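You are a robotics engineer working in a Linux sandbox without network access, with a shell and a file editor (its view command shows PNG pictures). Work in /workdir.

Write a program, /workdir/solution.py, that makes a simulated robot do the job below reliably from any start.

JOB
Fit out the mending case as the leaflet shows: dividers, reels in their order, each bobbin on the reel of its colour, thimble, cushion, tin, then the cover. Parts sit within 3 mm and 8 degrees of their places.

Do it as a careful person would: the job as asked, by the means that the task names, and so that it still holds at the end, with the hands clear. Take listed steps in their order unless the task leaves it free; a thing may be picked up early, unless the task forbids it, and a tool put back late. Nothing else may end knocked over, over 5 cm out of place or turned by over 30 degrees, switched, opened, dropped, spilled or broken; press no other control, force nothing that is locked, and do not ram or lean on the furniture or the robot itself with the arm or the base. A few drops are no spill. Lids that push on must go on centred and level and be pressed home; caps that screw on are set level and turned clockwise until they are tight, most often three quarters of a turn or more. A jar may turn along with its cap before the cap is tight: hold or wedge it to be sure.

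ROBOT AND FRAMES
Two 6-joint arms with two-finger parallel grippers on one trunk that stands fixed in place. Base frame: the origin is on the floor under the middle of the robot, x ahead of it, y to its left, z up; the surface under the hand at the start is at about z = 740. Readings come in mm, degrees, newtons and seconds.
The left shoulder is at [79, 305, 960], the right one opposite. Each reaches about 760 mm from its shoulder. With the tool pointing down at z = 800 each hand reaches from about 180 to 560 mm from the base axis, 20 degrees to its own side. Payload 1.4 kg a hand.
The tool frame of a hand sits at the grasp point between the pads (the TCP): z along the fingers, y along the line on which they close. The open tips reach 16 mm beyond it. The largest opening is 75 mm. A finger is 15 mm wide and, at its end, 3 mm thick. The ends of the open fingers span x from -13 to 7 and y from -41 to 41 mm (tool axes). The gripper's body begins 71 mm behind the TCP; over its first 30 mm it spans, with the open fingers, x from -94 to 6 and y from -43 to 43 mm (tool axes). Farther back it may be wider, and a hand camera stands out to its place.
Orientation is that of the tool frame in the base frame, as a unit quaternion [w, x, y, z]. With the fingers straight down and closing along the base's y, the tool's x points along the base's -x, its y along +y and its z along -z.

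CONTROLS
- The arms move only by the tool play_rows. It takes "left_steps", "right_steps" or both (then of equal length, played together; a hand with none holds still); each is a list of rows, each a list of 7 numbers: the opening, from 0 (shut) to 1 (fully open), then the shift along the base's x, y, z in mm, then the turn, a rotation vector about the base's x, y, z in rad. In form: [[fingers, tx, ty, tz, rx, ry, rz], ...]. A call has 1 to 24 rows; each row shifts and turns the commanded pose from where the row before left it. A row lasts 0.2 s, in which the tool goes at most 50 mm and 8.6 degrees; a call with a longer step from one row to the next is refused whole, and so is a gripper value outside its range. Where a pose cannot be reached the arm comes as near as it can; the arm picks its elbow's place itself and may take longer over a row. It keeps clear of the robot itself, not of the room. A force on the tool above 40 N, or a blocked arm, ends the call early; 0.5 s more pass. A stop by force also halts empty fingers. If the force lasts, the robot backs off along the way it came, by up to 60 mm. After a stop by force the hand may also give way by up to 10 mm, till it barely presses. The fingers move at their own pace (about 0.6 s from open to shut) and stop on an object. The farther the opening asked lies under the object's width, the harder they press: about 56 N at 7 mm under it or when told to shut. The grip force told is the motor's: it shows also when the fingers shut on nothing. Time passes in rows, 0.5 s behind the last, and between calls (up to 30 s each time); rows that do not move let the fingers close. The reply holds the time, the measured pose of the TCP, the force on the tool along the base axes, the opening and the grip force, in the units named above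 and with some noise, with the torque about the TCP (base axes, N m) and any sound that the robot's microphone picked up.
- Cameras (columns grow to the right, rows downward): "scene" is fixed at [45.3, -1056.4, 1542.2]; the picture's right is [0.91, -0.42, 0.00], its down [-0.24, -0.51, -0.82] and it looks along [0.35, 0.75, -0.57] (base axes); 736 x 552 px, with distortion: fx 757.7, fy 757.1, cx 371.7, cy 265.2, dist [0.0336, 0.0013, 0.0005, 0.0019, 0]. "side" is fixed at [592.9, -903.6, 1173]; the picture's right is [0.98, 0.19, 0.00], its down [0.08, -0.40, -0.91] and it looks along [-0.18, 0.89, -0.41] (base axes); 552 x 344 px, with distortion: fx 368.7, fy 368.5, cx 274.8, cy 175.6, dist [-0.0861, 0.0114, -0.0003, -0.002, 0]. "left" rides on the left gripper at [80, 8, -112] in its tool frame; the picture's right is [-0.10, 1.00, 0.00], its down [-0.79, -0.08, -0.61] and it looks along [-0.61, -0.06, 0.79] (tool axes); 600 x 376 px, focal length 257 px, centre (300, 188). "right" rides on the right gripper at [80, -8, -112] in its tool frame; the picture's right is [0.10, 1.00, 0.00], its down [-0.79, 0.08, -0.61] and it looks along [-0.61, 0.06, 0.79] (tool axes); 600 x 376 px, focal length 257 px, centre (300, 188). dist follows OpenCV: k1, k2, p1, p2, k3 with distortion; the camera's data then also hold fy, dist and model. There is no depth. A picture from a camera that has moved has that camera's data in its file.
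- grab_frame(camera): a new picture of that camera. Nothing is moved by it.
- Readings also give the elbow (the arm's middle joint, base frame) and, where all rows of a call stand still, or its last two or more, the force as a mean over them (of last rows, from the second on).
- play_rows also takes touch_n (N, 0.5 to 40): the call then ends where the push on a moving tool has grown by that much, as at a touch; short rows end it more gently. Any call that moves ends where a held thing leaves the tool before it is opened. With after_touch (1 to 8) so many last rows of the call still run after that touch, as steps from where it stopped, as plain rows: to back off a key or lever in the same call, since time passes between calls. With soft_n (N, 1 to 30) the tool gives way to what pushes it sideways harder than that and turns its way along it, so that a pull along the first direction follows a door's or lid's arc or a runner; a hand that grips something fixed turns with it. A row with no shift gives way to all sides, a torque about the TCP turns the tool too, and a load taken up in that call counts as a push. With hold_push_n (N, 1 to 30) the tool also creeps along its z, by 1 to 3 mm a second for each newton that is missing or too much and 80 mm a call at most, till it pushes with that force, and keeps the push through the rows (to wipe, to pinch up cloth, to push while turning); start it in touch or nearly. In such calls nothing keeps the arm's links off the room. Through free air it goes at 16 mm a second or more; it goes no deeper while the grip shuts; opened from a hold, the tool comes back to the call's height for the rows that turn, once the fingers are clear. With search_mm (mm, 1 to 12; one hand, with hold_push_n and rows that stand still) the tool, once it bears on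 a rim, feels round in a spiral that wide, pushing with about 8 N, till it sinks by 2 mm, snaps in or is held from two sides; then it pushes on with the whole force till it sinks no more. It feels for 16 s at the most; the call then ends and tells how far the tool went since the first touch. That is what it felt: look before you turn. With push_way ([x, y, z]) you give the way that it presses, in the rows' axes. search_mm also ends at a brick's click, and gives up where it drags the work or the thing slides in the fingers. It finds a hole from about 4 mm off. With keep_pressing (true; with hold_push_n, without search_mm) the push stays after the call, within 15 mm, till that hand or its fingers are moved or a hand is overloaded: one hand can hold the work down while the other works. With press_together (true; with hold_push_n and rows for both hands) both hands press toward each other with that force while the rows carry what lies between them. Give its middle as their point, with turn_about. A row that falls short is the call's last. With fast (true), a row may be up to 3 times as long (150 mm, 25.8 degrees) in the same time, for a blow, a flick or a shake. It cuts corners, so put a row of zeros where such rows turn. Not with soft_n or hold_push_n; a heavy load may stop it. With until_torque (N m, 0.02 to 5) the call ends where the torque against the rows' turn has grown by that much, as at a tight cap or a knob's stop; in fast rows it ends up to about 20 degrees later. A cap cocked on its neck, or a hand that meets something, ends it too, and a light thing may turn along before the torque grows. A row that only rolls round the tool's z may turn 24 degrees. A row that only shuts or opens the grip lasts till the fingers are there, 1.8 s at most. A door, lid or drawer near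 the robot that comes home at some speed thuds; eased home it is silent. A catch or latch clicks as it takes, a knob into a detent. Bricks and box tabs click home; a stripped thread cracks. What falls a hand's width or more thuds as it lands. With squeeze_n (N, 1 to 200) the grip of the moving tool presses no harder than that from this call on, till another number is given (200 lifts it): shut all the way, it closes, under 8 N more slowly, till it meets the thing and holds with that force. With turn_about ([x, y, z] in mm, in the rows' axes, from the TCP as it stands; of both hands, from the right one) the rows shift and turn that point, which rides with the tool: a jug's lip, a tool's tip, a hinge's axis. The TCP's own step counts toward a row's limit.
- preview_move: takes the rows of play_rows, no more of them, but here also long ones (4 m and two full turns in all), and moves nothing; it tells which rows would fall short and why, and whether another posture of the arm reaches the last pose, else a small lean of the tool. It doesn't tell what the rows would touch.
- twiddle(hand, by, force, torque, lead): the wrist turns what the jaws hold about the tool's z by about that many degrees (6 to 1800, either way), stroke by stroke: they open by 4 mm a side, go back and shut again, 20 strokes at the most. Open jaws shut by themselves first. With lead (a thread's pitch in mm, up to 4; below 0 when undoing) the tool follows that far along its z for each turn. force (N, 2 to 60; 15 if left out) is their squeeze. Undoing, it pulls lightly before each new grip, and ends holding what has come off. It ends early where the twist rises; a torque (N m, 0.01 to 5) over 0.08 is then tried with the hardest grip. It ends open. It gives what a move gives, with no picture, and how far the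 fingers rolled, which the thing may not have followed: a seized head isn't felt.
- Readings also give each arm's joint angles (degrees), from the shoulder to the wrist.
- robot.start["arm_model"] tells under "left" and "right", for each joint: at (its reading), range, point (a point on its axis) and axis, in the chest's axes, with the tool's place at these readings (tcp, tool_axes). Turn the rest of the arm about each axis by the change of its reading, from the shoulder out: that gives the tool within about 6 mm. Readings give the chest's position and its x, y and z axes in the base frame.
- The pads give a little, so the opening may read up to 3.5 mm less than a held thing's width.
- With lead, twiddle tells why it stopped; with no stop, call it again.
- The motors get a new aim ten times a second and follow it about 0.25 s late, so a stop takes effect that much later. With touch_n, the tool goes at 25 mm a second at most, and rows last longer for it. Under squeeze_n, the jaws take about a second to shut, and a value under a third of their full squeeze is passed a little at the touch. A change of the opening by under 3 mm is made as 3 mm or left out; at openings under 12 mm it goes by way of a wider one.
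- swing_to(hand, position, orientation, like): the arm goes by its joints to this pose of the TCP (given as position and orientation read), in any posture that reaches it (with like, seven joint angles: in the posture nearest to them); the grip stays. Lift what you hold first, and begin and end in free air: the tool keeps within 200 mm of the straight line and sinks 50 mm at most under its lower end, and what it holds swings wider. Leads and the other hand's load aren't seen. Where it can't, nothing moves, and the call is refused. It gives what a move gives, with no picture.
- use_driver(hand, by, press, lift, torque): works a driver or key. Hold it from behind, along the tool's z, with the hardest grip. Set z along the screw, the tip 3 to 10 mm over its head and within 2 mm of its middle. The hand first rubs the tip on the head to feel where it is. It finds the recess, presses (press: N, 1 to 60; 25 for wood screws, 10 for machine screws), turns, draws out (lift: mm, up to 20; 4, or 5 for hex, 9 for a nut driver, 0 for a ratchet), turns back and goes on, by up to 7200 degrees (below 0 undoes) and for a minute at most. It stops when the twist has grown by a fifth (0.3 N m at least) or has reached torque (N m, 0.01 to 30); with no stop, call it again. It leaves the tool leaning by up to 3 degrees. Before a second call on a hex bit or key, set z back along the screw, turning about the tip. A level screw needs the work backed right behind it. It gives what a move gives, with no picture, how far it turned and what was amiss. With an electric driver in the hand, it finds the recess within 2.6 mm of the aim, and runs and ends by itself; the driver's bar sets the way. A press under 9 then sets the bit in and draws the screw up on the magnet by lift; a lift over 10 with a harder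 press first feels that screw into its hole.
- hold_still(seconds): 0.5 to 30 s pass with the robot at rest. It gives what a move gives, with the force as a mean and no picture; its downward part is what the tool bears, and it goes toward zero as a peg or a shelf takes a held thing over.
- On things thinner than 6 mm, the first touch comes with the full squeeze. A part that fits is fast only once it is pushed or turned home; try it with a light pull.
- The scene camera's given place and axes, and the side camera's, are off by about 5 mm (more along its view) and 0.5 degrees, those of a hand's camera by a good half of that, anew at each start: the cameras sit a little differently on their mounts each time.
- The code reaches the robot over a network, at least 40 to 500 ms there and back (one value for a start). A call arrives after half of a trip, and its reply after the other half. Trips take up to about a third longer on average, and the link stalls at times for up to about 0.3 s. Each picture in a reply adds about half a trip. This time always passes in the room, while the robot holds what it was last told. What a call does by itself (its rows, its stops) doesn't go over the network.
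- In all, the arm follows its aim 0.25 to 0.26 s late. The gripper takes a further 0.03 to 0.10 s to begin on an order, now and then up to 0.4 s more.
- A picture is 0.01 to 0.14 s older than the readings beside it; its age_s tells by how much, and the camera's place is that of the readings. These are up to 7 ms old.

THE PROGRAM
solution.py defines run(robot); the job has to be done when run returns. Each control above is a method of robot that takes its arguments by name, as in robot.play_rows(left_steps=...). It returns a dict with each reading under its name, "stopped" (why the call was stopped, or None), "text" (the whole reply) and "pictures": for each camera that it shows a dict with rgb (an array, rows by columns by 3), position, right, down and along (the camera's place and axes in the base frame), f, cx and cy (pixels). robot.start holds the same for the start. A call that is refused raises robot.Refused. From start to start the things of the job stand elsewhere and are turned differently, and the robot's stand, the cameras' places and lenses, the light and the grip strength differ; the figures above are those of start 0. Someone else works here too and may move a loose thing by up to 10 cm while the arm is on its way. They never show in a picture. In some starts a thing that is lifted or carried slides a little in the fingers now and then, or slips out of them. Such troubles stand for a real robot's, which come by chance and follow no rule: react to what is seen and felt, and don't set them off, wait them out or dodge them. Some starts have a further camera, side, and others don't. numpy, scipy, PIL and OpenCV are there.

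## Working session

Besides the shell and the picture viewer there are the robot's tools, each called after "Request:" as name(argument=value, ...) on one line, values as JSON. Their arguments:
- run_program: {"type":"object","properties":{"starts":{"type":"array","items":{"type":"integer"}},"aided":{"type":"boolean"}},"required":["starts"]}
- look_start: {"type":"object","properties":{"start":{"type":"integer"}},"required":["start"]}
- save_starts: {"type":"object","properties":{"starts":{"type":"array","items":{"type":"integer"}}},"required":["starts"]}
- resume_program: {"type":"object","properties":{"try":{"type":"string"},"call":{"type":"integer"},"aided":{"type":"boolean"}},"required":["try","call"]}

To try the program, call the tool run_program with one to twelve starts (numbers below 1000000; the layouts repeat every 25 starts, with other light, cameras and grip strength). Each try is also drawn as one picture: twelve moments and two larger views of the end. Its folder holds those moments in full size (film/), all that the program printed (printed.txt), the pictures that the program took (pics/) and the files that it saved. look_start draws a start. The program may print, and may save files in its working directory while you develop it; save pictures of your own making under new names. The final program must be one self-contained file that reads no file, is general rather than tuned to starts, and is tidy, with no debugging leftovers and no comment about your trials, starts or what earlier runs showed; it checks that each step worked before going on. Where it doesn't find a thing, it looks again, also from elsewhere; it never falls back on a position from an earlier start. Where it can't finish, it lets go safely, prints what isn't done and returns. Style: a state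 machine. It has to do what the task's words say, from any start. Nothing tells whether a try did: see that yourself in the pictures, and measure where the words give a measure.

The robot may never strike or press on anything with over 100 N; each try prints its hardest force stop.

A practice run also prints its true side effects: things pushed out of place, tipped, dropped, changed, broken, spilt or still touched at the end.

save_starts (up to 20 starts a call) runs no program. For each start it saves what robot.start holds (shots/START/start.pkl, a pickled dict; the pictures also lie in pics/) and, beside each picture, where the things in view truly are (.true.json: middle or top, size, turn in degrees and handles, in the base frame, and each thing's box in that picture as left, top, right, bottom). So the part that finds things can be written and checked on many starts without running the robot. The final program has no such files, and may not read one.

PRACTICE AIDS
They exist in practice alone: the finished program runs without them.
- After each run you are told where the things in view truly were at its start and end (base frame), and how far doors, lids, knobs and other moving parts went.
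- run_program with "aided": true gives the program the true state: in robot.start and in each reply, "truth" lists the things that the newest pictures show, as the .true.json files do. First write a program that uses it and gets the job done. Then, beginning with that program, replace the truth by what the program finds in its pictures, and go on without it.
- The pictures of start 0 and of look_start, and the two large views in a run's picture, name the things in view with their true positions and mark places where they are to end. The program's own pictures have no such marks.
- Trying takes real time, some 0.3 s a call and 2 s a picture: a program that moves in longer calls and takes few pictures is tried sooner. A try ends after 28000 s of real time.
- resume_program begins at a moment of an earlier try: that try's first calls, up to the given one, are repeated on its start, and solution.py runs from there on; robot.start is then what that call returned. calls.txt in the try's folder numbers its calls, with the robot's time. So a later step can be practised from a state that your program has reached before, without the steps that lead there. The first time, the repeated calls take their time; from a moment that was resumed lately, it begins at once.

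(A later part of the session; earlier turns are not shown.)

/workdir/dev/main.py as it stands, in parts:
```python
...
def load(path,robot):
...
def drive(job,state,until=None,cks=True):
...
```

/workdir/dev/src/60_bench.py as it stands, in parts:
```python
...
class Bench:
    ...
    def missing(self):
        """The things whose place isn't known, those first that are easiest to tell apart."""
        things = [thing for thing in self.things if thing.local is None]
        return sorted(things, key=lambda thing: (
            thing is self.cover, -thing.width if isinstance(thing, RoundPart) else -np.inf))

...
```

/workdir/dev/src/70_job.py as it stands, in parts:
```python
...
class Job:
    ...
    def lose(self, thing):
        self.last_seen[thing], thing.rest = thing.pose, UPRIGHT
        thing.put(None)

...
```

```bash
cd /workdir; cut -c1-190 runs/040_start50/log.txt | tail -50; echo ------; grep -v "   fit " runs/041_start53/log.txt | cut -c1-190 | head -70
```

```text
122 STATE SEARCH  t=153 cpu=1
128    found thimble [462.   76.2 763. ] 180.0
128 STATE PLAN  t=159 cpu=8
128 STATE PICK thimble left tilt 25 cost 81 from [462.  76.] yaw -120 to [393.  84.] yaw 150 SET_DOWN rest 180 to 106 t=159 cpu=12
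132    fit thimble 3 0.76 38 [ 0.  -0.  -0.  -2.2  0.7 -0.1]
135    fit thimble 3 0.57 36 [ 0.  -0.   0.  -0.7 -0.5 -0.2]
138   hold thimble [-0.1 -0.1 -0.  -0.4  0.2 -0.7] F [3.  0.  0.2] w 16.5
142 STATE SET_DOWN  t=185 cpu=13
152    fit thimble 3 0.39 22 [ 3.2 -0.   0.   0.1 -0.7 -3.9]
152    fit thimble 3 0.39 22 [ 3.2 -0.   0.   0.1 -0.7 -3.9]
152    fit thimble 5 0.50 28 [-2.5  0.   0.   0.2 -3.4 -3.9]
152    fit thimble 5 0.50 28 [-2.5  0.   0.   0.2 -3.4 -3.9]
154    fit thimble 3 0.35 20 [ 2.  -0.   0.   0.1 -0.8 -3.9]
154    fit thimble 3 0.35 20 [ 2.  -0.   0.   0.1 -0.8 -3.9]
154    fit thimble 5 0.53 30 [-2.3  0.   0.   0.1 -3.5 -3.7]
154    fit thimble 5 0.53 30 [-2.3  0.   0.   0.1 -3.5 -3.7]
154 STATE PLAN  t=198 cpu=13
154 STATE PICK thimble left tilt 80 cost 115 from [385.  84.] yaw 127 to [380.  60.] yaw -30 SET_DOWN rest 90 to 24 t=198 cpu=17
158    fit thimble 3 0.49 18 [ 1.4 -0.  -0.  -0.   1.1  2.2]
158    fit thimble 5 0.47 17 [ 0.8  0.  -0.  -0.   1.1  2.2]
160    fit thimble 3 0.50 19 [ 1.9 -0.  -0.  -0.   1.2  2.2]
163    fit thimble 3 0.39 17 [ 1.7 -0.  -0.  -0.   1.4  0.6]
163    fit thimble 5 0.38 17 [ 1.8 -0.  -0.  -0.   1.5  0.6]
165    fit thimble 3 0.52 23 [ 1.1 -0.   0.  -0.1 -0.1  0.6]
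167   hold thimble [-0.1  0.2 -0.  -0.5  0.5  0.2] F [-0.7  0.4  2.1] w 16.7
171 STATE SET_DOWN  t=219 cpu=17
181    fit thimble 3 0.12 5 [ 0.   0.  -0.   0.1 -0.2  0.3]
181    fit thimble 3 0.12 5 [ 0.   0.  -0.   0.1 -0.2  0.3]
181    fit thimble 5 0.62 27 [-0.  -0.  -0.  -3.7 -1.  -2.8]
181    fit thimble 5 0.62 27 [-0.  -0.  -0.  -3.7 -1.  -2.8]
183    fit thimble 3 0.89 39 [ 0.  -0.  -0.  -2.3  0.2 -1.9]
183    fit thimble 3 0.89 39 [ 0.   0.   0.  -2.   0.2  0.9]
183 STATE PLAN  t=233 cpu=18
------
411 STATE SEARCH  t=476 cpu=1
417    found short divider 1 [443.  210.8 742.4] -14.8
417 STATE PLAN  t=482 cpu=2
417 STATE PICK short divider 1 left tilt 0 cost 40 from [443. 211.] yaw -15 to [460.  60.] yaw 0 HAND_OVER rest 90 to 45 t=482 cpu=2
426   hold short divider 1 [ 0.3  0.  -0.  -0.4 -0.2  1.3] F [ 1.  -0.3  1.8] w 22.8
430 STATE HAND_OVER  t=496 cpu=3
443 STATE PLAN  t=512 cpu=3
443 STATE PICK short divider 1 right tilt 10 cost 75 from [463.  62.] yaw 0 to [ 580. -200.] yaw 30 SET_DOWN rest 0 to 0 t=512 cpu=4
443 STATE SET_DOWN  t=512 cpu=4
454 STATE PLAN  t=527 cpu=5
454 STATE PICK short divider 1 right tilt 15 cost 33 from [ 581. -199.] yaw 30 to [-60.   0.] yaw 90 SEAT rest 0 to 0 t=527 cpu=5
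463   hold short divider 1 [-0.1 -0.  -0.  -0.9  0.6 -0.1] F [-1.5  0.5  0.5] w 3.0
467 STATE SEAT  t=538 cpu=5
474   sight 0.9 [-0.3 -0.   0.  -0.3  0.8 -1.4] F [ 0.7  0.7 -0.3] w 3.0
480   sight 0.2 [ 0.6  1.3 -0.  -0.2  0.  -0.5] F [-0.4  1.   8.5] w 3.0
480   lower True [ 0.6  1.3 -0.  -0.2  0.  -0.5] F [-0.4  1.   8.5]
484 STATE CHECK  t=556 cpu=6
489 PRINT in place: short divider 1
489 STATE PLAN  t=561 cpu=6
489 STATE PICK short divider 2 left tilt 10 cost 64 from [410. 422.] yaw -55 to [0. 0.] yaw 90 SEAT rest 0 to 0 t=561 cpu=6
501   hold short divider 2 [ 0.  -0.  -0.  -0.3 -0.5 -0.9] F [-2.8  0.   0.1] w 3.0
505 STATE SEAT  t=580 cpu=6
513   sight 1.0 [ 0.1 -0.2  0.2  1.  -0.1 -0.9] F [-0.9  0.   0.3] w 3.0
519   sight 1.6 [-0.1  1.7 -0.6 -1.3 -0.1 -0.1] F [-1.8  1.5  8.2] w 3.0
519   lower True [-0.1  1.7 -0.6 -1.3 -0.1 -0.1] F [-1.8  1.5  8.2]
523 STATE CHECK  t=599 cpu=7
531 PRINT in place: short divider 2
531 STATE PLAN  t=607 cpu=7
531 STATE PICK short divider 3 left tilt 10 cost 64 from [378. 399.] yaw -55 to [60.  0.] yaw 90 SEAT rest 0 to 0 t=607 cpu=7
540   hold short divider 3 [ 0.   0.1 -0.3 -0.1 -0.2  1.3] F [-0.1  0.1 -0.2] w 3.0
544 STATE SEAT  t=620 cpu=8
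553   sight 0.5 [ 0.1 -0.  -0.  -0.5  0.  -0.3] F [ 0.8 -1.6 -0.4] w 3.0
559   sight 1.3 [-0.   1.6 -0.2 -1.3 -0.2  0.1] F [-2.4  3.1  7. ] w 3.0
559   lower True [-0.   1.6 -0.2 -1.3 -0.2  0.1] F [-2.4  3.1  7. ]
563 STATE CHECK  t=640 cpu=8
571 PRINT in place: short divider 3
571 STATE PLAN  t=648 cpu=8
571 STATE PICK red reel left tilt 30 cost 30 from [653. 209.] yaw -15 to [-90.  33.] yaw 45 SEAT rest 0 to 0 t=648 cpu=8
581   hold red reel [-0.3 -0.1  0.   1.1  0.8  0.1] F [ 8.1 -0.5  0.3] w 27.4
585 STATE SEAT  t=663 cpu=9
591   sight 1.2 [-0.1  0.   0.1  0.8 -0.8  0.2] F [0.8 0.  0.8] w 27.4
598   sight 2.8 [-0.2  0.1 -0.1  2.6 -1.  -1.3] F [-1.9  1.1  5.9] w 27.4
598   lower True [-0.2  0.1 -0.1  2.6 -1.  -1.3] F [-1.9  1.1  5.9]
602 STATE CHECK  t=682 cpu=9
604 PRINT in place: red reel
604 STATE PLAN  t=683 cpu=10
```

View /workdir/runs/041_start53/film.png

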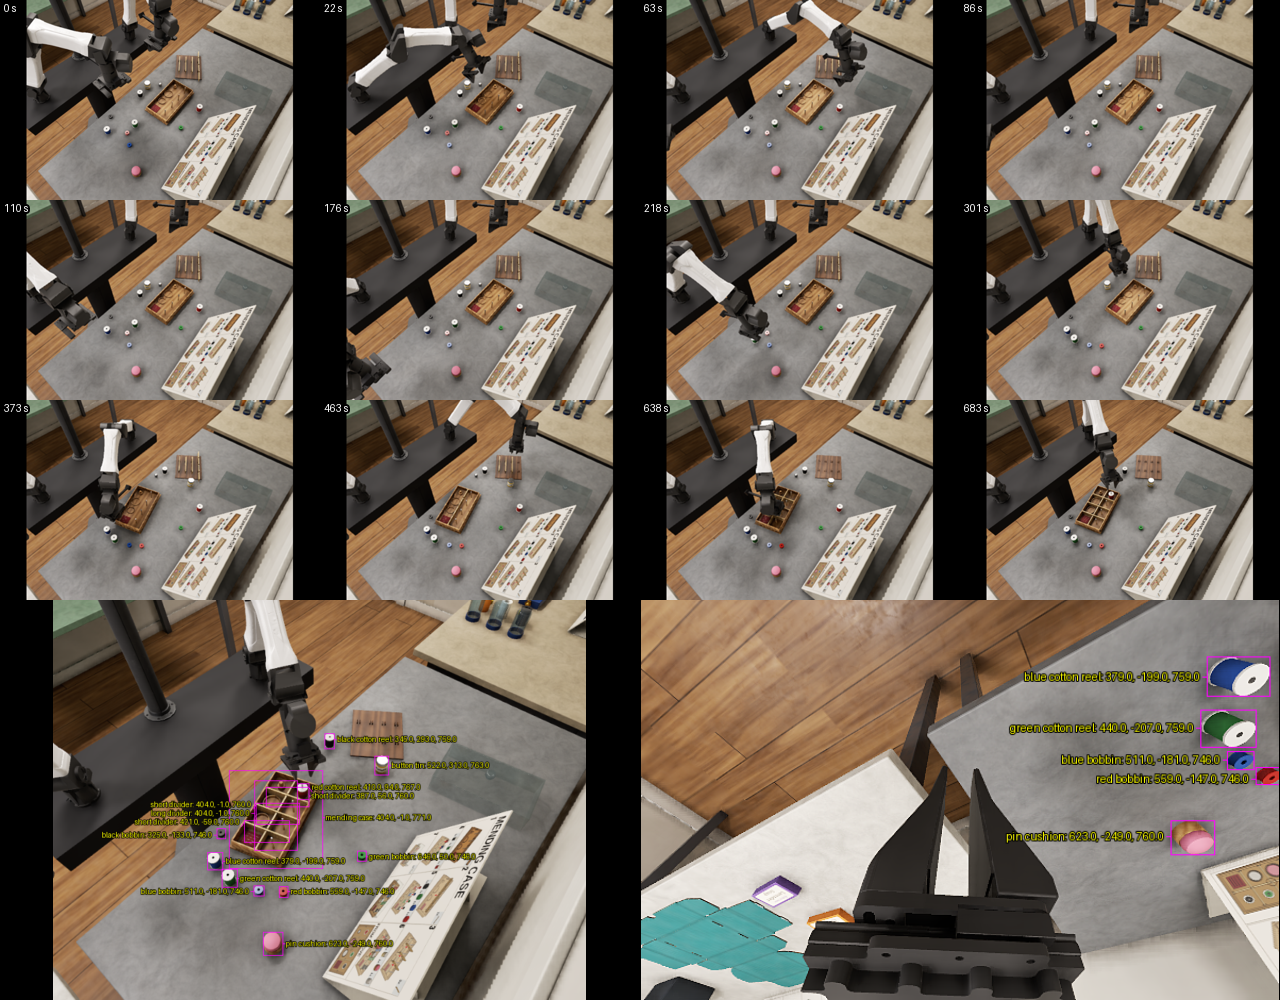

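```bash
cd /workdir/dev
tail -3 ../runs/039_start69/calls.txt | cut -c1-150; head -3 ../runs/039_start69/calls.txt | cut -c1-150
cat >> exps.py <<'E'

def right_all(job,log):
    import main
    for p in job.bench.parts:
        if p.name in json.load(open('/workdir/dev/cfg.json'))['lose']: job.lose(p)
    main.drive(job,State.PLAN,lambda job,state:(state==State.PLAN and not any(p.toppled for p in job.bench.parts) and not job.bench.missing()) or sum(job.setbacks.values())>7)
E
echo '{"ck":"/workdir/runs/039_start69/482_TOPPLED.pk","exp":"right_all","lose":["red reel","black reel","cushion","thimble","black bobbin","tin"]}' > cfg.json
cat t30.py; cat t97.py; cat t94.py | head -40
(timeout 1500 python t30.py "range(0,25)" > t30.out 2>&1 &)
```

```text
480 585.3 s play_rows
481 586.4 s hold_still
482 586.5 s grab_frame
1 1.2 s hold_still
2 1.3 s grab_frame
3 2.9 s hold_still
"""planner dry run on the 25 layouts"""
from lib import *
from lay2 import truth
import time,sys
COV={0:(670,280,66,745,-149,-4.5),1:(720,352,141,772,-143,-4.5),6:(720,400,100,715,12,0),8:(725,405,128,823,-18,-3),11:(728,277,151,766,-127,4.5),13:(656,424,0,718,90,0),17:(800,283,71,841,-177,0)}
class R: Refused=Exception
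def make(s):
    R.start=pickle.load(open(f'/workdir/shots/{s}/start.pkl','rb')); link=Link(R); arms=[Arm(link,'right'),Arm(link,'left')]; b=Bench(arms); T=truth(s)
    nm={'mending case':'case','long divider':'rack','pin cushion':'cushion','button tin':'tin'}
    for t in T:
        n=nm.get(t['name'],t['name'].replace('cotton ',''))
        for th in b.things:
            if th.name==n: th.put(standing(*t['centre'][:2],t['yaw']))
    if s in COV: c=COV[s]
    else:
        r=b.rack.pose[:2,3]; c=(r[0]+215,r[1]+20,100,max(max(t['centre'][0] for t in T)+75,b.case.pose[0,3]+170),-50,0)
    b.cover.put(standing(*c[:3])); b.leaflet.put(standing(*c[3:])); b.mark_area(); return b
def draw(b,img,col):
    for th in b.on_table():
        h=cv2.convexHull(((np.array([700,900])-outline(th)[:,::-1])/4*16).astype(np.int32)); cv2.polylines(img,[h],True,col,1,cv2.LINE_AA,4)
if __name__=='__main__':
  ims=[]
  for s in eval(sys.argv[1]):
    b=make(s); t=time.time(); out=[]; img=np.zeros((180,340,3),np.uint8); draw(b,img,(255,255,255)); shown=False
    try:
      for it in range(40):
        if not b.left_to_do(): break
        path=None if shown else b.plan_station()
        if path is not None:
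            L=b.loose_parts(); ob=[p for p,w in zip(L,b.in_the_way(path,L)) if w]
            if ob: m=b.plan_stopover(ob[0],path); m.part.put(m.target); out.append(f'clear {m.part.name} {m.arm.side[0]}{tilt_of(m.grip):.0f}')
            else: p=b.plan_pull(path); d=difference(p.path[0],p.path[-1]); b.case.put(p.path[-1]); out.append(f'PULL {p.arm.side[0]} {p.grip[:2,3].round()} t{tilt_of(p.grip):.0f} {d[2:5].round()} -> {b.case.pose[:2,3].round()} {len(p.path)}/{len(path)}')
            continue
        if not shown: draw(b,img,(0,255,0)); shown=True
        part=b.left_to_do()[0]; m=b.plan_next(part)
        if not m and b.blockers(part): part=b.blockers(part)[0]; m=b.plan_stopover(part,b.case.pose[None]); out.append('BLOCKER')
        if (m.state is State.SEAT): part.put(b.case.pose@m.target,b.case)
        else: part.put(m.target)
        if part is b.cover and not (m.state is State.SEAT): draw(b,img,(255,0,0))
        out.append(f"{'' if (m.state is State.SEAT) else '~'}{part.name[:1]}{part.name.split()[-1][:2]}:{m.arm.side[0]}{tilt_of(m.grip):.0f}/{m.cost:.0f}")
    except Setback as e: out.append('SETBACK '+str(e))
    print(s,round(time.time()-t),' '.join(out),flush=True); ims.append(img)
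  sheet(ims,'a',5,1,eval(sys.argv[1]))
from t94 import *
import itertools,time
for job,part,ps in data():
    others=job.bench.screens(part); f=max((part.fit(p,part.pose,others,WIDE) for p in ps),key=lambda f:f.merit); T=f.pose; mid=part.solids[0].corners.mean(0); res=[]
    far=[p for p in ps if norm(p.eye-T[:3,3])>205][:6]; t=time.time()
    for pair in list(itertools.combinations(far,2))[:9:2]:
        part.rest=UPRIGHT; part.put(None)
        f=part.find_again(list(pair),others)
        res.append(f'{norm(apply(part.pose,mid)-apply(T,mid)):.0f}mm/{np.degrees(np.arccos(np.clip(part.pose[:3,2]@T[:3,2],-1,1))):.0f}d/{f.support:.2f}' if f else 'none')
    pr(part.name,round(lean_of(T)),*res,round((time.time()-t)/len(res),1),'s',flush=True)
"""dataset of toppled parts"""
import main,builtins,t40
from lib import *
from rec import *
pr=builtins.print
R='039_start69'; C={c[0]:c for c in calls(R)}
def grabs(C,a,b): return [n for n in C if a<=n<=b and C[n][1]=='grab_frame']
# name, ck, rest index, middle xy, axis bearing, call range
SETS=[('red reel',149,0,(423,-122),120,(126,149)),('tin',195,0,(402,-42.6),120,(170,203)),('tin',242,1,(374,-41),0,(216,242)),
 ('cushion',287,0,(398,78.6),61,(264,315)),('thimble',359,0,(462.7,262),-119,(336,387)),('black reel',435,0,(420.6,-271),-90,(409,435)),('black bobbin',482,0,(487,-283),-90,(452,482))]
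def data():
    out=[]
    for name,ck,k,xy,yaw,(a,b) in SETS:
        job=main.load(f'../runs/{R}/{ck}_TOPPLED.pk',None); part=[p for p in job.bench.parts if p.name==name][0]
        part.rest=part.topplings[k]; part.put(standing(*xy,yaw)@part.rest)
        out.append((job,part,[t40.picture(R,n,job)[1] for n in grabs(C,a,b)]))
    for run,ck,idx,k,xy,yaw in (('038_start50',122,12,1,(458,79),0),('038_start53',411,1,0,(444,195),-15)):
        job=main.load(f'../runs/{run}/ck/{ck}_SEARCH.pk',None); part=job.bench.parts[idx]; part.rest=part.topplings[k]; part.put(standing(*xy,yaw)@part.rest)
        D={c[0]:c for c in calls(run) if c[0]<ck+180}; t40._C[run]=D
        ps=[t40.picture(run,n,job)[1] for n in grabs(D,ck,ck+175)]
        ps=[p for p in ps if p.shows(part.pose[None,:3,3],job.bench.screens(part))[0] and norm(p.eye-part.pose[:3,3])<360]
        out.append((job,part,ps[:12]))
    return out
def crop(p,part,items=(),size=120):
    c=apply(part.pose,part.solids[0].corners.mean(0)); r=int(max(14,(np.ptp(part.solids[0].corners,axis=0).max()*.62+6)*p.focal/apply(p.to_camera,c)[2]))
    r=min(r,180); return cv2.resize(overlay(p,items,size/(2*r),around(p,c,r)),(size,size))
if __name__=='__main__':
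    rows=[]
    for job,part,ps in data()[:8]:
        ims=[crop(p,part) for p in ps[:13]]; ims+=[np.zeros_like(ims[0])]*(13-len(ims)); rows.append(np.hstack(ims)); pr(part.name,len(ps))
    cv2.imwrite('../v/a.png',np.vstack(rows)[...,::-1])
```

Request:
resume_program(try="039_start69", call=482)

```text
start 69: the program ran to its end; ended at 895 s after 181 calls; force stops 0; side effects: none; picture: runs/042_start69/film.png
truly, at the start (base frame, mm): mending case middle [607.0, 112.0, 771.0], turned 19.0 degrees; long divider middle [520.0, 421.0, 758.0], turned -95.0 degrees; short divider middle [401.0, 431.0, 758.0], turned -95.0 degrees; short divider middle [440.0, 428.0, 758.0], turned -95.0 degrees; short divider middle [480.0, 425.0, 758.0], turned -95.0 degrees; red cotton reel middle [416.0, -153.0, 759.0], turned 149.0 degrees; red bobbin middle [624.0, -54.0, 746.0], turned 179.0 degrees; blue cotton reel middle [731.0, -104.0, 759.0], turned -22.0 degrees; blue bobbin middle [613.0, -306.0, 746.0], turned -11.0 degrees; green cotton reel middle [401.0, -211.0, 759.0], turned -151.0 degrees; green bobbin middle [663.0, -193.0, 746.0], turned 42.0 degrees; black cotton reel middle [360.0, -304.0, 759.0], turned 109.0 degrees; black bobbin middle [495.0, -290.0, 746.0], turned 8.0 degrees; thimble middle [426.0, 269.0, 751.0], turned 9.0 degrees; pin cushion middle [414.0, 135.0, 760.0], turned 18.0 degrees; button tin middle [501.0, -121.0, 763.0], turned -113.0 degrees
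truly, at the end (base frame, mm): 
656 SET_DOWN: the tin is not where it was
```

```bash
cd /workdir; grep -v "   fit " runs/042_start69/log.txt | cut -c1-190 | head -70; cut -c1-260 dev/t30.out
```

```text
482 STATE PLAN  t=586 cpu=1
482 STATE SEARCH  t=586 cpu=1
488    found cushion [388.3  62.  760.6] 105.6
488    found tin [374.  -44.7 786.1] -180.0
488    found red reel [ 434.9 -141.3  754.2] -51.1
488    found black bobbin [ 498.1 -283.7  740. ] -0.0
488    found black bobbin [ 498.1 -283.7  740. ] -0.0
494    found black reel [ 424.9 -291.6  754.3] -94.4
507    found thimble [468.8 274.8 749. ] 152.0
507 STATE PLAN  t=672 cpu=88
507 STATE PICK red reel right tilt -45 cost 82 from [ 435. -141.] yaw 129 to [ 440. -120.] yaw -60 SET_DOWN rest 90 to 16 t=672 cpu=92
519   hold red reel [-0.  -0.  -0.1 -0.8 -0.6 -1.3] F [ 0.3 -0.3  0.4] w 28.2
523 STATE SET_DOWN  t=704 cpu=93
533 STATE PLAN  t=715 cpu=93
533 STATE PICK black reel right tilt -50 cost 143 from [ 425. -292.] yaw 86 to [ 420. -280.] yaw -90 SET_DOWN rest 90 to 16 t=715 cpu=97
542   hold black reel [-0.2 -0.1  0.  -0.2 -0.8 -0.5] F [1.5 0.5 2.6] w 27.9
546 STATE SET_DOWN  t=734 cpu=98
556 STATE PLAN  t=746 cpu=98
556 STATE PICK thimble left tilt 65 cost 75 from [469. 275.] yaw 152 to [460. 260.] yaw 0 SET_DOWN rest 90 to 16 t=746 cpu=103
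566   hold thimble [ 0.   0.  -0.  -0.7  0.7  0.3] F [-0.8 -0.4  1.2] w 16.5
570 STATE SET_DOWN  t=768 cpu=103
580 STATE PLAN  t=781 cpu=104
580 STATE PICK cushion left tilt 65 cost 65 from [388.  62.] yaw 106 to [400.  80.] yaw -30 SET_DOWN rest 90 to 16 t=781 cpu=109
589   hold cushion [ 0.1  0.   0.2 -1.1  0.  -0.1] F [-0.5  0.6 -0.1] w 39.9
593 STATE SET_DOWN  t=801 cpu=109
605 STATE PLAN  t=816 cpu=109
605 STATE PICK tin right tilt 25 cost 63 from [374. -45.] yaw -60 to [363. -60.] yaw 180 SET_DOWN rest 180 to 106 t=816 cpu=115
615   hold tin [ 0.   0.1  0.2 -0.3  0.7 -0.1] F [ 0.3 -0.8  0.8] w 33.0
619 STATE SET_DOWN  t=840 cpu=115
631 STATE PLAN  t=854 cpu=116
631 STATE PICK tin right tilt 75 cost 120 from [358. -65.] yaw 0 to [380. -60.] yaw 0 SET_DOWN rest 90 to 16 t=854 cpu=120
640   hold tin [ 0.  -0.1  0.2 -0.7  0.3  0.2] F [-0.7 -0.4 -0.1] w 33.0
644 STATE SET_DOWN  t=873 cpu=120
656 PRINT SET_DOWN: the tin is not where it was
656 STATE RECOVER  t=887 cpu=121
657 STATE PLAN  t=888 cpu=121
657 STATE SEARCH  t=888 cpu=121
663    found tin [371.9 -63.6 739.9] -0.0
663 STATE PLAN  t=895 cpu=121
0 10 clear thimble l15 PULL r [123. -31.] t15 [   0. -106.   10.] -> [460. -40.] 10/10 ldi:l15/54 s1:l30/79 s2:l15/62 s3:l10/61 rre:r20/23 bre:r15/18 gre:r25/25 bre:r15/18 rbo:r20/61 ~bbo:r40/135 bbo:r15/57 gbo:r15/57 bbo:r15/58 tth:r25/28 ccu:r15/40 tti:r30/2
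1 4 ldi:l15/55 s1:l30/58 s2:l15/54 s3:l15/53 rre:r15/21 bre:r15/20 gre:r20/23 bre:l15/20 rbo:r15/57 bbo:r30/92 gbo:r15/59 bbo:l20/61 tth:r25/28 ccu:r30/54 tti:r30/30 ~cco:l50/109 cco:l20/26
2 3 ldi:l15/49 s1:l10/60 s2:l10/60 s3:l5/64 rre:l15/22 bre:r20/22 gre:r15/20 bre:r15/20 rbo:l15/58 bbo:r20/61 gbo:r15/58 bbo:r10/58 tth:l10/13 ccu:r5/48 tti:r15/21 cco:l20/24
3 21 clear green reel r15 clear black reel l15 clear red bobbin r15 clear thimble l15 clear tin l15 PULL l [ 88. -67.] t15 [  15. -103. -145.] -> [400.   0.] 17/17 ldi:l15/47 s1:l10/63 s2:l10/63 s3:l10/63 rre:l30/33 bre:r15/21 gre:r15/21 bre:l25/25 rbo:r15/60 
4 17 clear black reel r15 clear black bobbin l15 PULL l [-95. -67.] t30 [ -60. -185.  -24.] -> [480.  40.] 20/20 ldi:l15/50 s1:l10/60 s2:l10/60 s3:l15/61 ~rre:r45/88 rre:l30/31 bre:r30/31 gre:r25/25 bre:r15/20 ~rbo:r40/149 rbo:l30/69 bbo:l25/65 ~gbo:r40/141 gb
5 23 clear blue reel r15 clear black reel l15 clear blue bobbin l15 PULL r [95. 67.] t30 [  30. -111.  -79.] -> [460.  80.] 14/14 clear blue reel r15 clear black bobbin r20 PULL r [-82. -67.] t45 [  60.  -40. -160.] -> [420. -80.] 18/18 ldi:l15/47 s1:l10/61 s2
6 10 clear tin l15 PULL r [-92. -67.] t15 [  0. -94. -51.] -> [440.  60.] 10/10 ldi:l15/46 s1:l15/53 s2:l15/53 s3:l15/54 rre:r15/19 bre:l15/18 gre:r30/30 bre:l15/18 rbo:r15/58 bbo:l15/57 gbo:l20/61 ~bbo:r15/120 bbo:l15/57 tth:l10/14 ccu:r25/48 tti:l15/19 ~cco:
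7 11 clear black reel r15 clear green bobbin r15 PULL l [25. 67.] t30 [-30. -78. -78.] -> [400.  40.] 12/12 ldi:l15/44 s1:l10/65 s2:l5/64 s3:l10/62 rre:r20/25 bre:l15/17 gre:r20/26 bre:r20/27 rbo:r20/61 bbo:l15/57 gbo:r15/57 bbo:r15/61 tth:r5/13 ccu:r20/44 tti
8 13 clear green bobbin r15 clear tin l15 PULL l [-92. -67.] t15 [  30. -138.  -76.] -> [480.  60.] 16/16 ldi:l15/50 s1:l15/51 s2:l15/52 s3:l15/52 rre:r15/16 bre:r20/19 gre:r30/28 bre:l30/30 rbo:r15/57 bbo:r20/61 gbo:l15/58 ~bbo:r45/139 bbo:l15/58 tth:l10/12 ~
9 19 clear blue reel r15 clear black reel r15 clear red bobbin l15 clear green bobbin r25 PULL r [-92. -67.] t15 [   0.  -99. -137.] -> [400. -40.] 16/16 ldi:l15/49 s1:l15/53 s2:l15/54 s3:l15/54 rre:r15/19 bre:r15/19 gre:r15/18 bre:r15/22 rbo:l15/57 bbo:r10/58
10 12 clear black reel r15 clear cushion l15 PULL l [-25.  67.] t30 [   0. -166.  -28.] -> [440.  20.] 16/16 ldi:l15/53 s1:l15/55 s2:l15/54 s3:l15/54 ~rre:r45/78 rre:r15/22 bre:r20/23 gre:r15/20 bre:r15/22 rbo:r30/69 bbo:r15/58 gbo:r15/57 bbo:r15/58 tth:r10/13
11 14 clear blue reel r15 clear red bobbin l15 clear thimble r15 PULL l [35. 67.] t30 [   0. -181.   10.] -> [440.   0.] 17/17 ldi:l15/54 s1:l15/55 s2:l15/54 s3:l15/54 rre:r15/23 bre:r15/20 gre:r15/20 bre:r15/19 rbo:l20/62 bbo:r15/61 gbo:r15/58 bbo:r15/57 tth:
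12 22 clear black reel r30 clear blue bobbin l15 clear black bobbin r15 clear thimble r15 clear tin r15 PULL l [ 85. -67.] t30 [   0. -148. -104.] -> [440. -20.] 17/17 ldi:l15/47 s1:l10/61 s2:l10/61 s3:l20/66 rre:r25/26 ~bre:l55/80 bre:l15/19 gre:r15/21 bre:r1
13 14 clear black reel l15 clear black bobbin r15 PULL l [-92. -67.] t15 [ 15. -69. -49.] -> [420.  60.] 9/9 ldi:l15/47 s1:l15/53 s2:l15/53 s3:l15/53 rre:r15/19 ~bre:r45/75 bre:r15/19 ~gre:r50/86 gre:r25/27 bre:l15/18 rbo:r15/57 bbo:r15/57 gbo:r25/65 bbo:l15/5
14 7 PULL l [35. 67.] t30 [ -15. -126.  -60.] -> [440.  40.] 13/13 ldi:l15/53 s1:l15/57 s2:l15/57 s3:l15/56 rre:l20/20 bre:r15/22 gre:r15/22 bre:r15/21 rbo:r30/69 bbo:r15/57 gbo:l15/57 bbo:r15/58 tth:r15/17 ccu:r30/70 tti:r25/28 ~cco:l45/110 cco:l20/30
15 12 clear thimble r15 PULL r [-92. -67.] t15 [ 15. -36. -84.] -> [480.  60.] 10/10 ldi:l15/49 s1:l15/49 s2:l15/50 s3:l15/50 rre:r15/16 ~bre:r45/76 bre:r20/19 gre:r30/27 ~bre:r15/72 bre:l30/30 rbo:r25/66 bbo:r20/62 gbo:r30/69 ~bbo:r55/165 bbo:l30/69 tth:r5/13
16 7 PULL l [35. 67.] t30 [ -15. -120.  -70.] -> [420.  40.] 13/13 ldi:l15/51 s1:l15/55 s2:l15/55 s3:l15/54 rre:r15/23 bre:l15/17 gre:l15/18 bre:r15/21 rbo:r15/58 bbo:r15/57 gbo:r15/58 bbo:r15/57 tth:r30/60 ccu:r20/43 tti:r20/25 ~cco:l45/109 cco:l15/27
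17 19 clear red reel r15 clear red bobbin r15 clear green bobbin l20 clear tin r15 PULL l [123.  41.] t45 [   0. -212.   13.] -> [480. -20.] 19/19 ldi:l30/59 s1:l30/53 s2:l15/50 s3:l15/49 rre:r15/20 bre:r15/19 gre:r15/19 bre:r25/24 rbo:r15/57 bbo:r30/89 gbo:l1
18 14 clear green bobbin l15 clear black bobbin l15 PULL r [-35.  67.] t30 [  0. -83. -30.] -> [420. 100.] 9/9 ldi:l10/55 s1:l15/53 s2:l15/52 s3:l15/51 rre:r15/19 ~bre:r45/75 bre:r15/19 gre:r20/22 ~bre:l40/75 bre:l15/22 rbo:r25/65 bbo:r15/58 gbo:l15/57 bbo:l15
19 11 clear cushion l15 PULL l [-123.  -31.] t15 [  15. -127.  -92.] -> [480.  20.] 15/15 ldi:l15/50 s1:l15/50 s2:l15/50 s3:l15/51 rre:r15/16 ~bre:r57/79 bre:r15/16 gre:r25/22 ~bre:r15/68 bre:l25/26 rbo:r30/98 bbo:r20/62 gbo:r30/85 ~bbo:r15/129 bbo:l25/65 tth:
20 10 clear black reel r15 PULL l [ 85. -67.] t30 [  45. -106.    9.] -> [420.   0.] 13/13 ldi:l15/43 s1:l10/59 s2:l15/58 s3:r30/88 rre:r15/23 bre:l15/16 gre:r15/23 bre:l30/26 rbo:r10/58 bbo:r15/57 gbo:r15/57 bbo:r15/57 tth:r5/13 ccu:r15/44 tti:r15/24 cco:l25/
21 11 clear green bobbin l15 PULL l [ 88. -67.] t15 [ -15. -120.  -74.] -> [380.   0.] 14/14 ldi:l15/50 s1:l10/62 s2:l10/63 s3:l10/63 rre:r20/21 bre:r20/21 gre:r15/20 bre:r15/20 rbo:r20/61 bbo:r15/57 gbo:l15/58 bbo:r20/61 tth:r10/13 ~ccu:l55/103 ccu:l15/41 ~tt
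22 10 clear cushion l10 PULL l [22. 67.] t45 [   0. -145.  -38.] -> [380.  20.] 14/14 ldi:l15/47 s1:l10/65 s2:l10/65 s3:l10/66 rre:r20/23 bre:r25/27 gre:r15/22 bre:r15/23 rbo:r15/58 bbo:r15/58 gbo:r15/59 bbo:r15/57 tth:r20/22 ccu:l15/42 tti:r15/23 cco:l25/69
23 15 clear black reel r15 clear cushion r15 PULL l [25. 67.] t30 [   0.  -81. -139.] -> [420. -40.] 15/15 ldi:l15/47 s1:l15/54 s2:l15/54 s3:l20/58 rre:r15/20 ~bre:r45/74 bre:r15/19 gre:r15/19 bre:r20/24 rbo:r15/58 bbo:r15/57 ~gbo:l55/148 gbo:l15/58 bbo:r20/62
24 7 PULL l [25. 67.] t30 [ 30. -53.   8.] -> [400.  40.] 8/8 ldi:l15/46 s1:l10/66 s2:l10/66 s3:l10/66 rre:l15/18 bre:r20/25 gre:r15/24 bre:l20/22 rbo:r20/68 bbo:r15/58 gbo:l15/58 bbo:l25/65 tth:r5/13 ccu:r25/52 tti:r15/24 cco:l25/42
```

View /workdir/runs/042_start69/film.png

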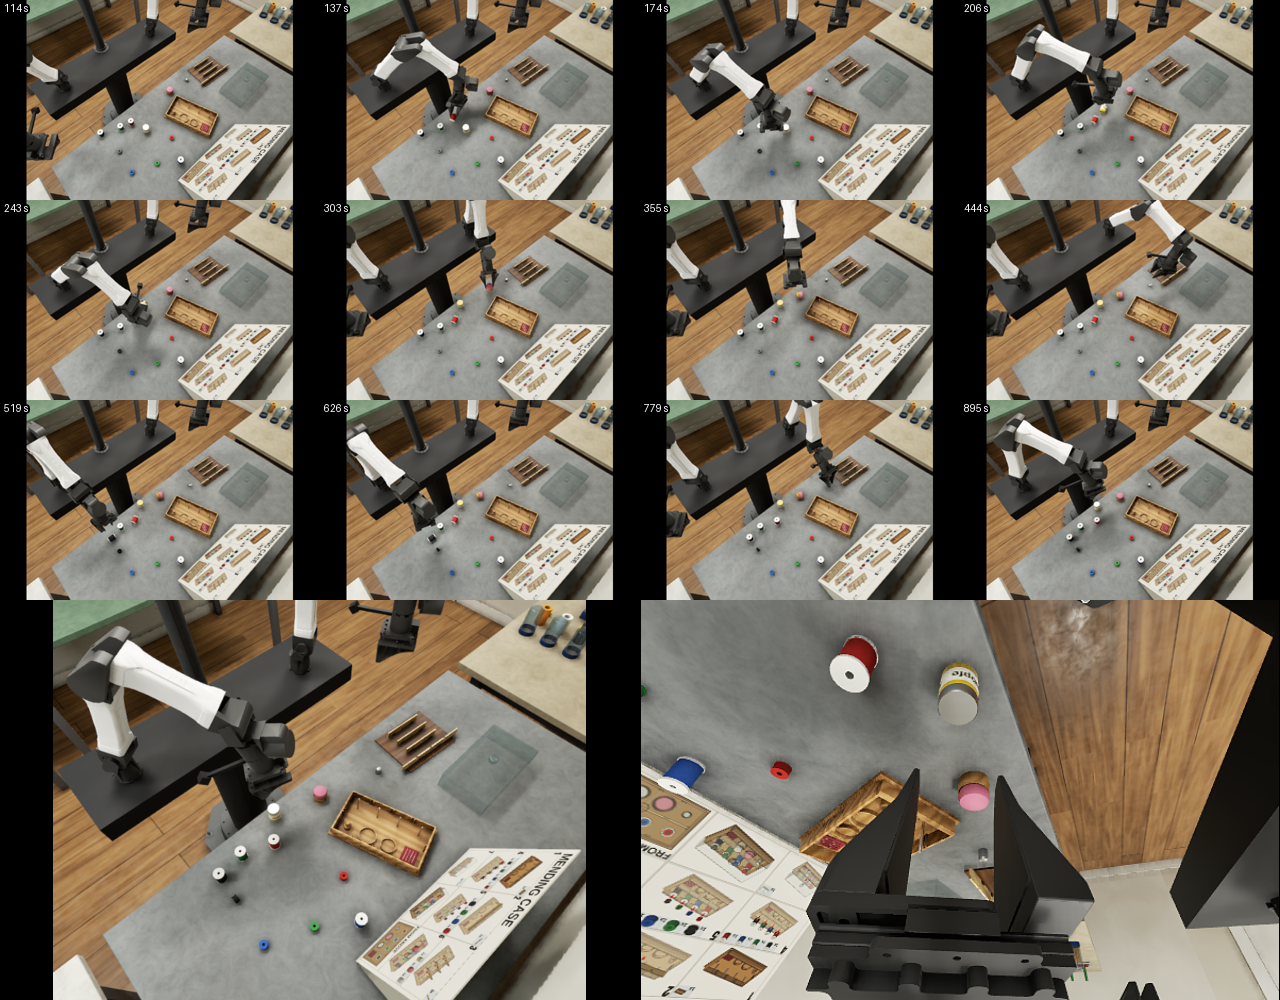

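```bash
cd /workdir/dev; grep -c SETBACK t30.out; cat src/20_vision.py | sed -n 95,243p; cat t40.py
```

```text
0
        pixels = pixels.astype(np.float32)
        return cv2.remap(self.smooth if image is None else image, pixels[..., 0], pixels[..., 1],
                         cv2.INTER_CUBIC, borderMode=cv2.BORDER_REPLICATE)

    def pick(self, image, points):
        """The image's values at the points; its border stands for all that lies outside."""
        pixels = np.clip(self.project(points) + 0.5, 0, self.size - 1).astype(np.int32)
        return image[pixels[..., 1], pixels[..., 0]]

    def open_view(self, others):
        """The pixels that neither the hand nor the others take up."""
        return np.pad(~self.mask([*self.hand, *others], 2)[1:-1, 1:-1], 1)

    def mask(self, solids, grow=0):
        mask = np.zeros(self.size[::-1], np.uint8)
        for solid in solids:
            if apply(self.to_camera, solid.corners)[:, 2].min() > 5:
                outline = cv2.convexHull(self.project(solid.corners).round().astype(np.int32))
                cv2.fillConvexPoly(mask, outline, 1)
        return cv2.dilate(mask, np.ones((2 * grow + 1,) * 2, np.uint8)) > 0


def edge_samples(points, along, inward, colour, faces):
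    """Rows of: point, step to the next, way into its face, colour mix, two normals to be faced."""
    fields = np.broadcast_arrays(points, along, inward, colour, faces[0], faces[-1])
    return np.stack(fields, 1).astype(float)


def line(start, end, inward, colour, faces=(EZ,), step=4.0):
    start, end = np.array(start, float), np.array(end, float)
    count = max(1, round(norm(end - start) / step))
    points = start + np.outer((np.arange(count) + 0.5) / count, end - start)
    return edge_samples(points, (end - start) / count, inward, colour, faces)


def circle(centre, radius, inward, colour, faces=((0, 1),), count=36):
    """A level circle; inward and the normals are given as (outward, upward) pairs."""
    out = ring_directions(count)
    inward, *faces = [a * out + b * EZ for a, b in (inward, *faces)]
    along = np.cross(EZ, out) * 2 * np.pi * radius / count
    return edge_samples(centre + radius * out, along, inward, colour, faces)


def rectangle(x, y, z, inward, colour, faces=((0, 1),), step=4.0):
    """A level rectangle; inward and the normals are given as (outward, upward) pairs."""
    corners = [(x[0], y[0], z), (x[1], y[0], z), (x[1], y[1], z), (x[0], y[1], z)]
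    sides = []
    for k, out in enumerate((-EY, EX, EY, -EX)):
        way, *normals = [a * out + b * EZ for a, b in (inward, *faces)]
        sides.append(line(corners[k], corners[(k + 1) % 4], way, colour, normals, step))
    return np.concatenate(sides)


class Model:
    """A rigid thing: its edges, the solids that hide some of them, and its round flanks."""

    def __init__(self, edges, solids=(), flanks=()):
        self.edges, self.solids, self.flanks = np.concatenate(edges), list(solids), flanks

    def joined(self, other, frame):
        """This model with another one standing at the frame."""
        edges = other.edges.copy()
        edges[:, [0, 1, 2, 4, 5]] = edges[:, [0, 1, 2, 4, 5]] @ frame[:3, :3].T
        edges[:, 0] += frame[:3, 3]
        return Model([self.edges, edges], self.solids + placed(other.solids, frame), self.flanks)

    def edges_seen_from(self, eye):
        edges = [self.edges]
        for (r0, z0), (r1, z1), colour in self.flanks:
            spread = np.degrees(np.arccos(min(1.0, r0 / max(norm(eye[:2]), 1e-6))))
            for side in (-1, 1):
                out = turn(EZ, side * spread) @ unit(eye * (1, 1, 0))
                edges.append(line(r0 * out + z0 * EZ, r1 * out + z1 * EZ, -out, colour,
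                                  (unit(eye),), 2.0))
        edges = np.concatenate(edges)
        facing = (edges[:, 4:] * unit(eye - edges[:, 0])[:, None]).sum(2)
        edges = edges[(facing > 0.02).all(1)]
        for solid in self.solids:
            edges = edges[~solid.hides(edges[:, 0], eye)]
        return edges


def find_edges(picture, edges, frame, reach):
    """Search up to reach pixels across each edge sample: place, normal, strength, worth."""
    pixels, along, inward = (picture.project(apply(frame, edges[:, 0] + 0.1 * way))
                             for way in (0, edges[:, 1], edges[:, 2]))
    length, along = 10 * norm(along - pixels, axis=1), unit(along - pixels)
    normal = along[:, ::-1] * (-1, 1)
    normal *= np.where(((inward - pixels) * normal).sum(1) < 0, -1, 1)[:, None]
    step = 0.25 if reach < 5 else 0.5
    across = np.arange(-reach - 1, reach + 1.01, step)
    smear = np.clip(length, 1.5, 6 * picture.softness ** 2)[:, None] * along
    profile = np.mean([picture.sample((pixels + k * smear)[:, None]
                                      + across[:, None] * normal[:, None])
                       for k in np.linspace(-1, 1, round(6 * picture.softness))], 0)
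    span = round(1 / step)
    change, across = profile[:, span:] - profile[:, :-span], across[span // 2:-span // 2]
    rise = np.where(edges[:, 3].any(1)[:, None], (change * edges[:, None, 3]).sum(2),
                    norm(change, axis=2) / np.sqrt(3))
    low, mid, high = rise[:, :-2], rise[:, 1:-1], rise[:, 2:]
    merit = np.where((mid >= low) & (mid > high), np.maximum(mid, 0), 0)
    best = (np.arange(len(edges)), np.argmax(merit * np.exp(-(across[1:-1] / reach) ** 2), 1))
    bend = np.minimum(low[best] - 2 * mid[best] + high[best], -1e-9)
    offset = across[1:-1][best[1]] + step * np.clip((low[best] - high[best]) / bend / 2, -1, 1)
    return pixels + offset[:, None] * normal, normal, merit[best], np.minimum(1, length / 2.5)


class Fit:
    """A model's pose, fitted to the edges in a picture.

    spread is how far the guess may be off (degrees, mm) at the pivot, a frame in the model's own;
    support is the share of the edge samples in view that were found, and count their number.
    """

    def __init__(self, picture, model, guess, spread, reaches, others=(), pivot=np.eye(4)):
        self.pose, self.support, self.count = guess, 0.0, 0.0
        self.information = np.zeros((6, 6))
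        prior = twists_into(pivot).T / np.square(spread) @ twists_into(pivot)
        for reach in reaches:
            edges = model.edges_seen_from(apply(inv(self.pose), picture.eye))
            edges = edges[picture.shows(apply(self.pose, edges[:, 0]), others)]
            if not len(edges):
                self.support = self.count = 0.0
                return
            pixels, normal, strength, worth = find_edges(picture, edges, self.pose, reach)
            trust = worth * np.clip(strength / picture.faint - 0.5, 0, 2.5) / 2.5
            for scale in np.maximum(picture.softness, reach * np.array([0.5, 0.3, 0.2, 0.15])):
                error, slope = self.errors(picture, edges[:, 0], pixels, normal)
                weight = trust / (1 + (error / scale) ** 2) ** 2 / max(1.0, 2 * scale) ** 2
                self.information = (slope.T * weight) @ slope
                pull = slope.T @ (weight * error) + prior @ to_twist(inv(guess) @ self.pose)
                self.pose = self.pose @ from_twist(-np.linalg.solve(self.information + prior, pull))
            found = (np.abs(error) < 1.4 * picture.softness) & (strength > picture.faint)
            self.count = worth[found].sum()
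            self.support = self.count / worth.sum()

    @property
    def merit(self):
        return self.count * self.support ** 4

    def errors(self, picture, points, pixels, normal):
        """How far the points lie off their edges, and how that changes with the pose."""
        to_camera = picture.to_camera @ self.pose
        local = apply(to_camera, points)
        flat = local[:, :2] / local[:, 2:]
        error = ((flat * picture.focal + picture.centre - pixels) * normal).sum(1)
        push = np.c_[normal, -(flat * normal).sum(1)] * picture.focal / local[:, 2:]
        push = push @ to_camera[:3, :3]
        return error, np.c_[np.radians(np.cross(points, push)), push]
"""replay a run from a checkpoint and collect the pictures as the job saw them"""
from lib import *
import main,glob,os
from rec import *
def ckfor(run,n):
    fs=sorted(glob.glob(rundir(run)+'/ck/*.pk'),key=lambda f:(int(os.path.basename(f).split('_')[0]),os.path.getmtime(f)))
    return [f for f in fs if int(os.path.basename(f).split('_')[0])<n][-1]
def replay(run,n,stop=10**9):
    f=ckfor(run,n); r=Replay(run,stop,int(os.path.basename(f).split('_')[0])); return r,main.load(f,r)
_C={}
def picture(run,n,job=None):
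    if run not in _C: _C[run]={c[0]:c for c in calls(run)}
    C=_C[run]
    if job is None: job=main.load(ckfor(run,n),None)
    side,view=list(decode(C[n][3])['pictures'].items())[0]; arm=[a for a in job.arms if a.side==side][0]
    job.link.readings=C[n-1][3]; tool,(joints,_)=arm.pose,arm.kinematics.inverse(arm.reading)
    p=Picture(view,tool@arm.mount,arm.grey,placed(hand_solids(arm.width),tool),joints); p.tool=tool; p.arm=arm; return job,p
def traced(run,n0,n1):
    """replay from the checkpoint before n0 with the old sources' logic; yields nothing, use hooks"""
```

```bash
cd /workdir/dev; sed -n 60,129p src/30_models.py
```

```text
LONG_DIVIDER = divider(119.7, (-60, 0, 60)), flat_divider(119.7, (-60, 0, 60), (14, 22))
SHORT_DIVIDER = divider(63.7, ()), flat_divider(63.7, (0,), (2, 10))
RACK = Model([rectangle((-100.3, 100.3), (-140.2, 20.2), 5.0, IN, ANY_CHANGE, (UP, IN))])


def far_rim(radius, z, colour):
    return circle((0, 0, z), radius, IN, colour, (UP, IN), 48)


def near_rim(radius, z, colour):
    return circle((0, 0, z), radius, IN, colour, (UP, OUT), 48)


def band(radius, z, colour):
    return circle((0, 0, z), radius, UP, colour, (OUT,), 48)


def bore(z):
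    return circle((0, 0, z), 3.0, OUT, BRIGHT, (UP,), 16)


def end(radius, z, way, colour):
    """The outline of an end that faces up (way 1) or down (-1), seen from any side."""
    return np.concatenate([circle((0, 0, z), radius, IN, colour, ((0, way), IN), 48),
                           circle((0, 0, z), radius, (0, -way), colour, ((0.08, -way), OUT), 48)])


# Each round part has models for when it is upright, on its side and, if that differs, on its head.
REEL = (Model([far_rim(14.45, 38, BRIGHT), bore(38), band(14.3, 35, BRIGHT),
               band(13.4, 3.3, -BRIGHT)], flanks=[((13.4, 4), (13.4, 26), ANY_CHANGE)]),
        Model([end(14.4, 38, 1, BRIGHT), end(14.4, 0, -1, BRIGHT), band(13.8, 34.8, BRIGHT),
               band(13.8, 3.2, -BRIGHT)], flanks=[((13.4, 8), (13.4, 30), ANY_CHANGE)]))
BOBBIN = (Model([far_rim(10.4, 12, ANY_CHANGE), near_rim(10.4, 12, BRIGHT), bore(12),
                 band(10.4, 0.2, ANY_CHANGE)]),
          Model([end(10.1, 12, 1, ANY_CHANGE), end(10.1, 0, -1, ANY_CHANGE)],
                flanks=[((9.4, 2), (9.4, 10), ANY_CHANGE)]))
BLACK_BOBBIN = Model([far_rim(10.0, 12, -BRIGHT), band(10.1, 0.2, -BRIGHT)]), BOBBIN[1]
THIMBLE = (Model([far_rim(7.85, 20.9, BRIGHT), near_rim(7.85, 20.9, BRIGHT),
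                  band(9, 0, ANY_CHANGE)]),
           Model([band(9, 0, BRIGHT), band(7.85, 20.9, -BRIGHT), band(8.8, 16.3, ANY_CHANGE)[::2]],
                 flanks=[((8.8, 1), (8.8, 16), ANY_CHANGE)]),
           Model([circle((0, 0, 0), 9, IN, BRIGHT, (DOWN,)),
                  circle((0, 0, 0), 6.9, OUT, BRIGHT, (DOWN,))]))
CUSHION = (Model([circle((0, 0, 34.7), 18.1, IN, PINK, ((0.35, 1), IN), 48),
                  circle((0, 0, 34.7), 18.1, IN, BRIGHT, ((-0.35, 1), OUT), 48),
                  band(18.8, 20.7, PINK), band(20.3, 0, WOODY)],
                 flanks=[((20.5, 5), (20.5, 16), WOODY)]),
           *2 * [Model([end(20.4, 0, -1, WOODY), band(19.7, 20, PINK)],
                       flanks=[((20.4, 2), (20.4, 18), WOODY), ((19, 23), (19, 29), PINK)])])
TIN_BANDS = [band(17, 35.5, -YELLOW), band(17, 30.2, YELLOW), band(17, 10.2, -YELLOW)]
TIN = (Model([far_rim(16.2, 46, ANY_CHANGE), near_rim(16.2, 46, ANY_CHANGE), *TIN_BANDS,
              band(17, 1.0, YELLOW)]),
       *2 * [Model([end(16.8, 0.3, -1, YELLOW), *TIN_BANDS],
                   flanks=[((17, 2), (17, 34), ANY_CHANGE)])])

COVER_HEIGHT, KNOB_TOP = 62.0, 84.0


def cover(emphasis):
    """The knob's edges count so many times; from low down they alone tell how far off it is."""
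    return Model([rectangle(*around_middle(130, 74.3), COVER_HEIGHT, IN, BRIGHT, (UP, IN), 6),
                  rectangle(*around_middle(130, 74), 0, UP, BRIGHT, (OUT,), 6),
                  rectangle(*around_middle(128, 72.3), 0, UP, BRIGHT, (IN,), 6),
                  *emphasis * [circle((0, 0, 82.8), 11.9, IN, BRIGHT, (UP, IN), 24),
                               circle((0, 0, 83.2), 11.5, DOWN, BRIGHT, (DOWN, OUT), 24)]],
                 [Solid.round(11.6, (72.5, 82))],
                 emphasis * [((12.4, 72.5), (12.4, 82), BRIGHT), ((7.6, 63), (7.6, 67.5), BRIGHT)])


COVER, COVER_BY_ITS_KNOB = cover(1), cover(6)
```

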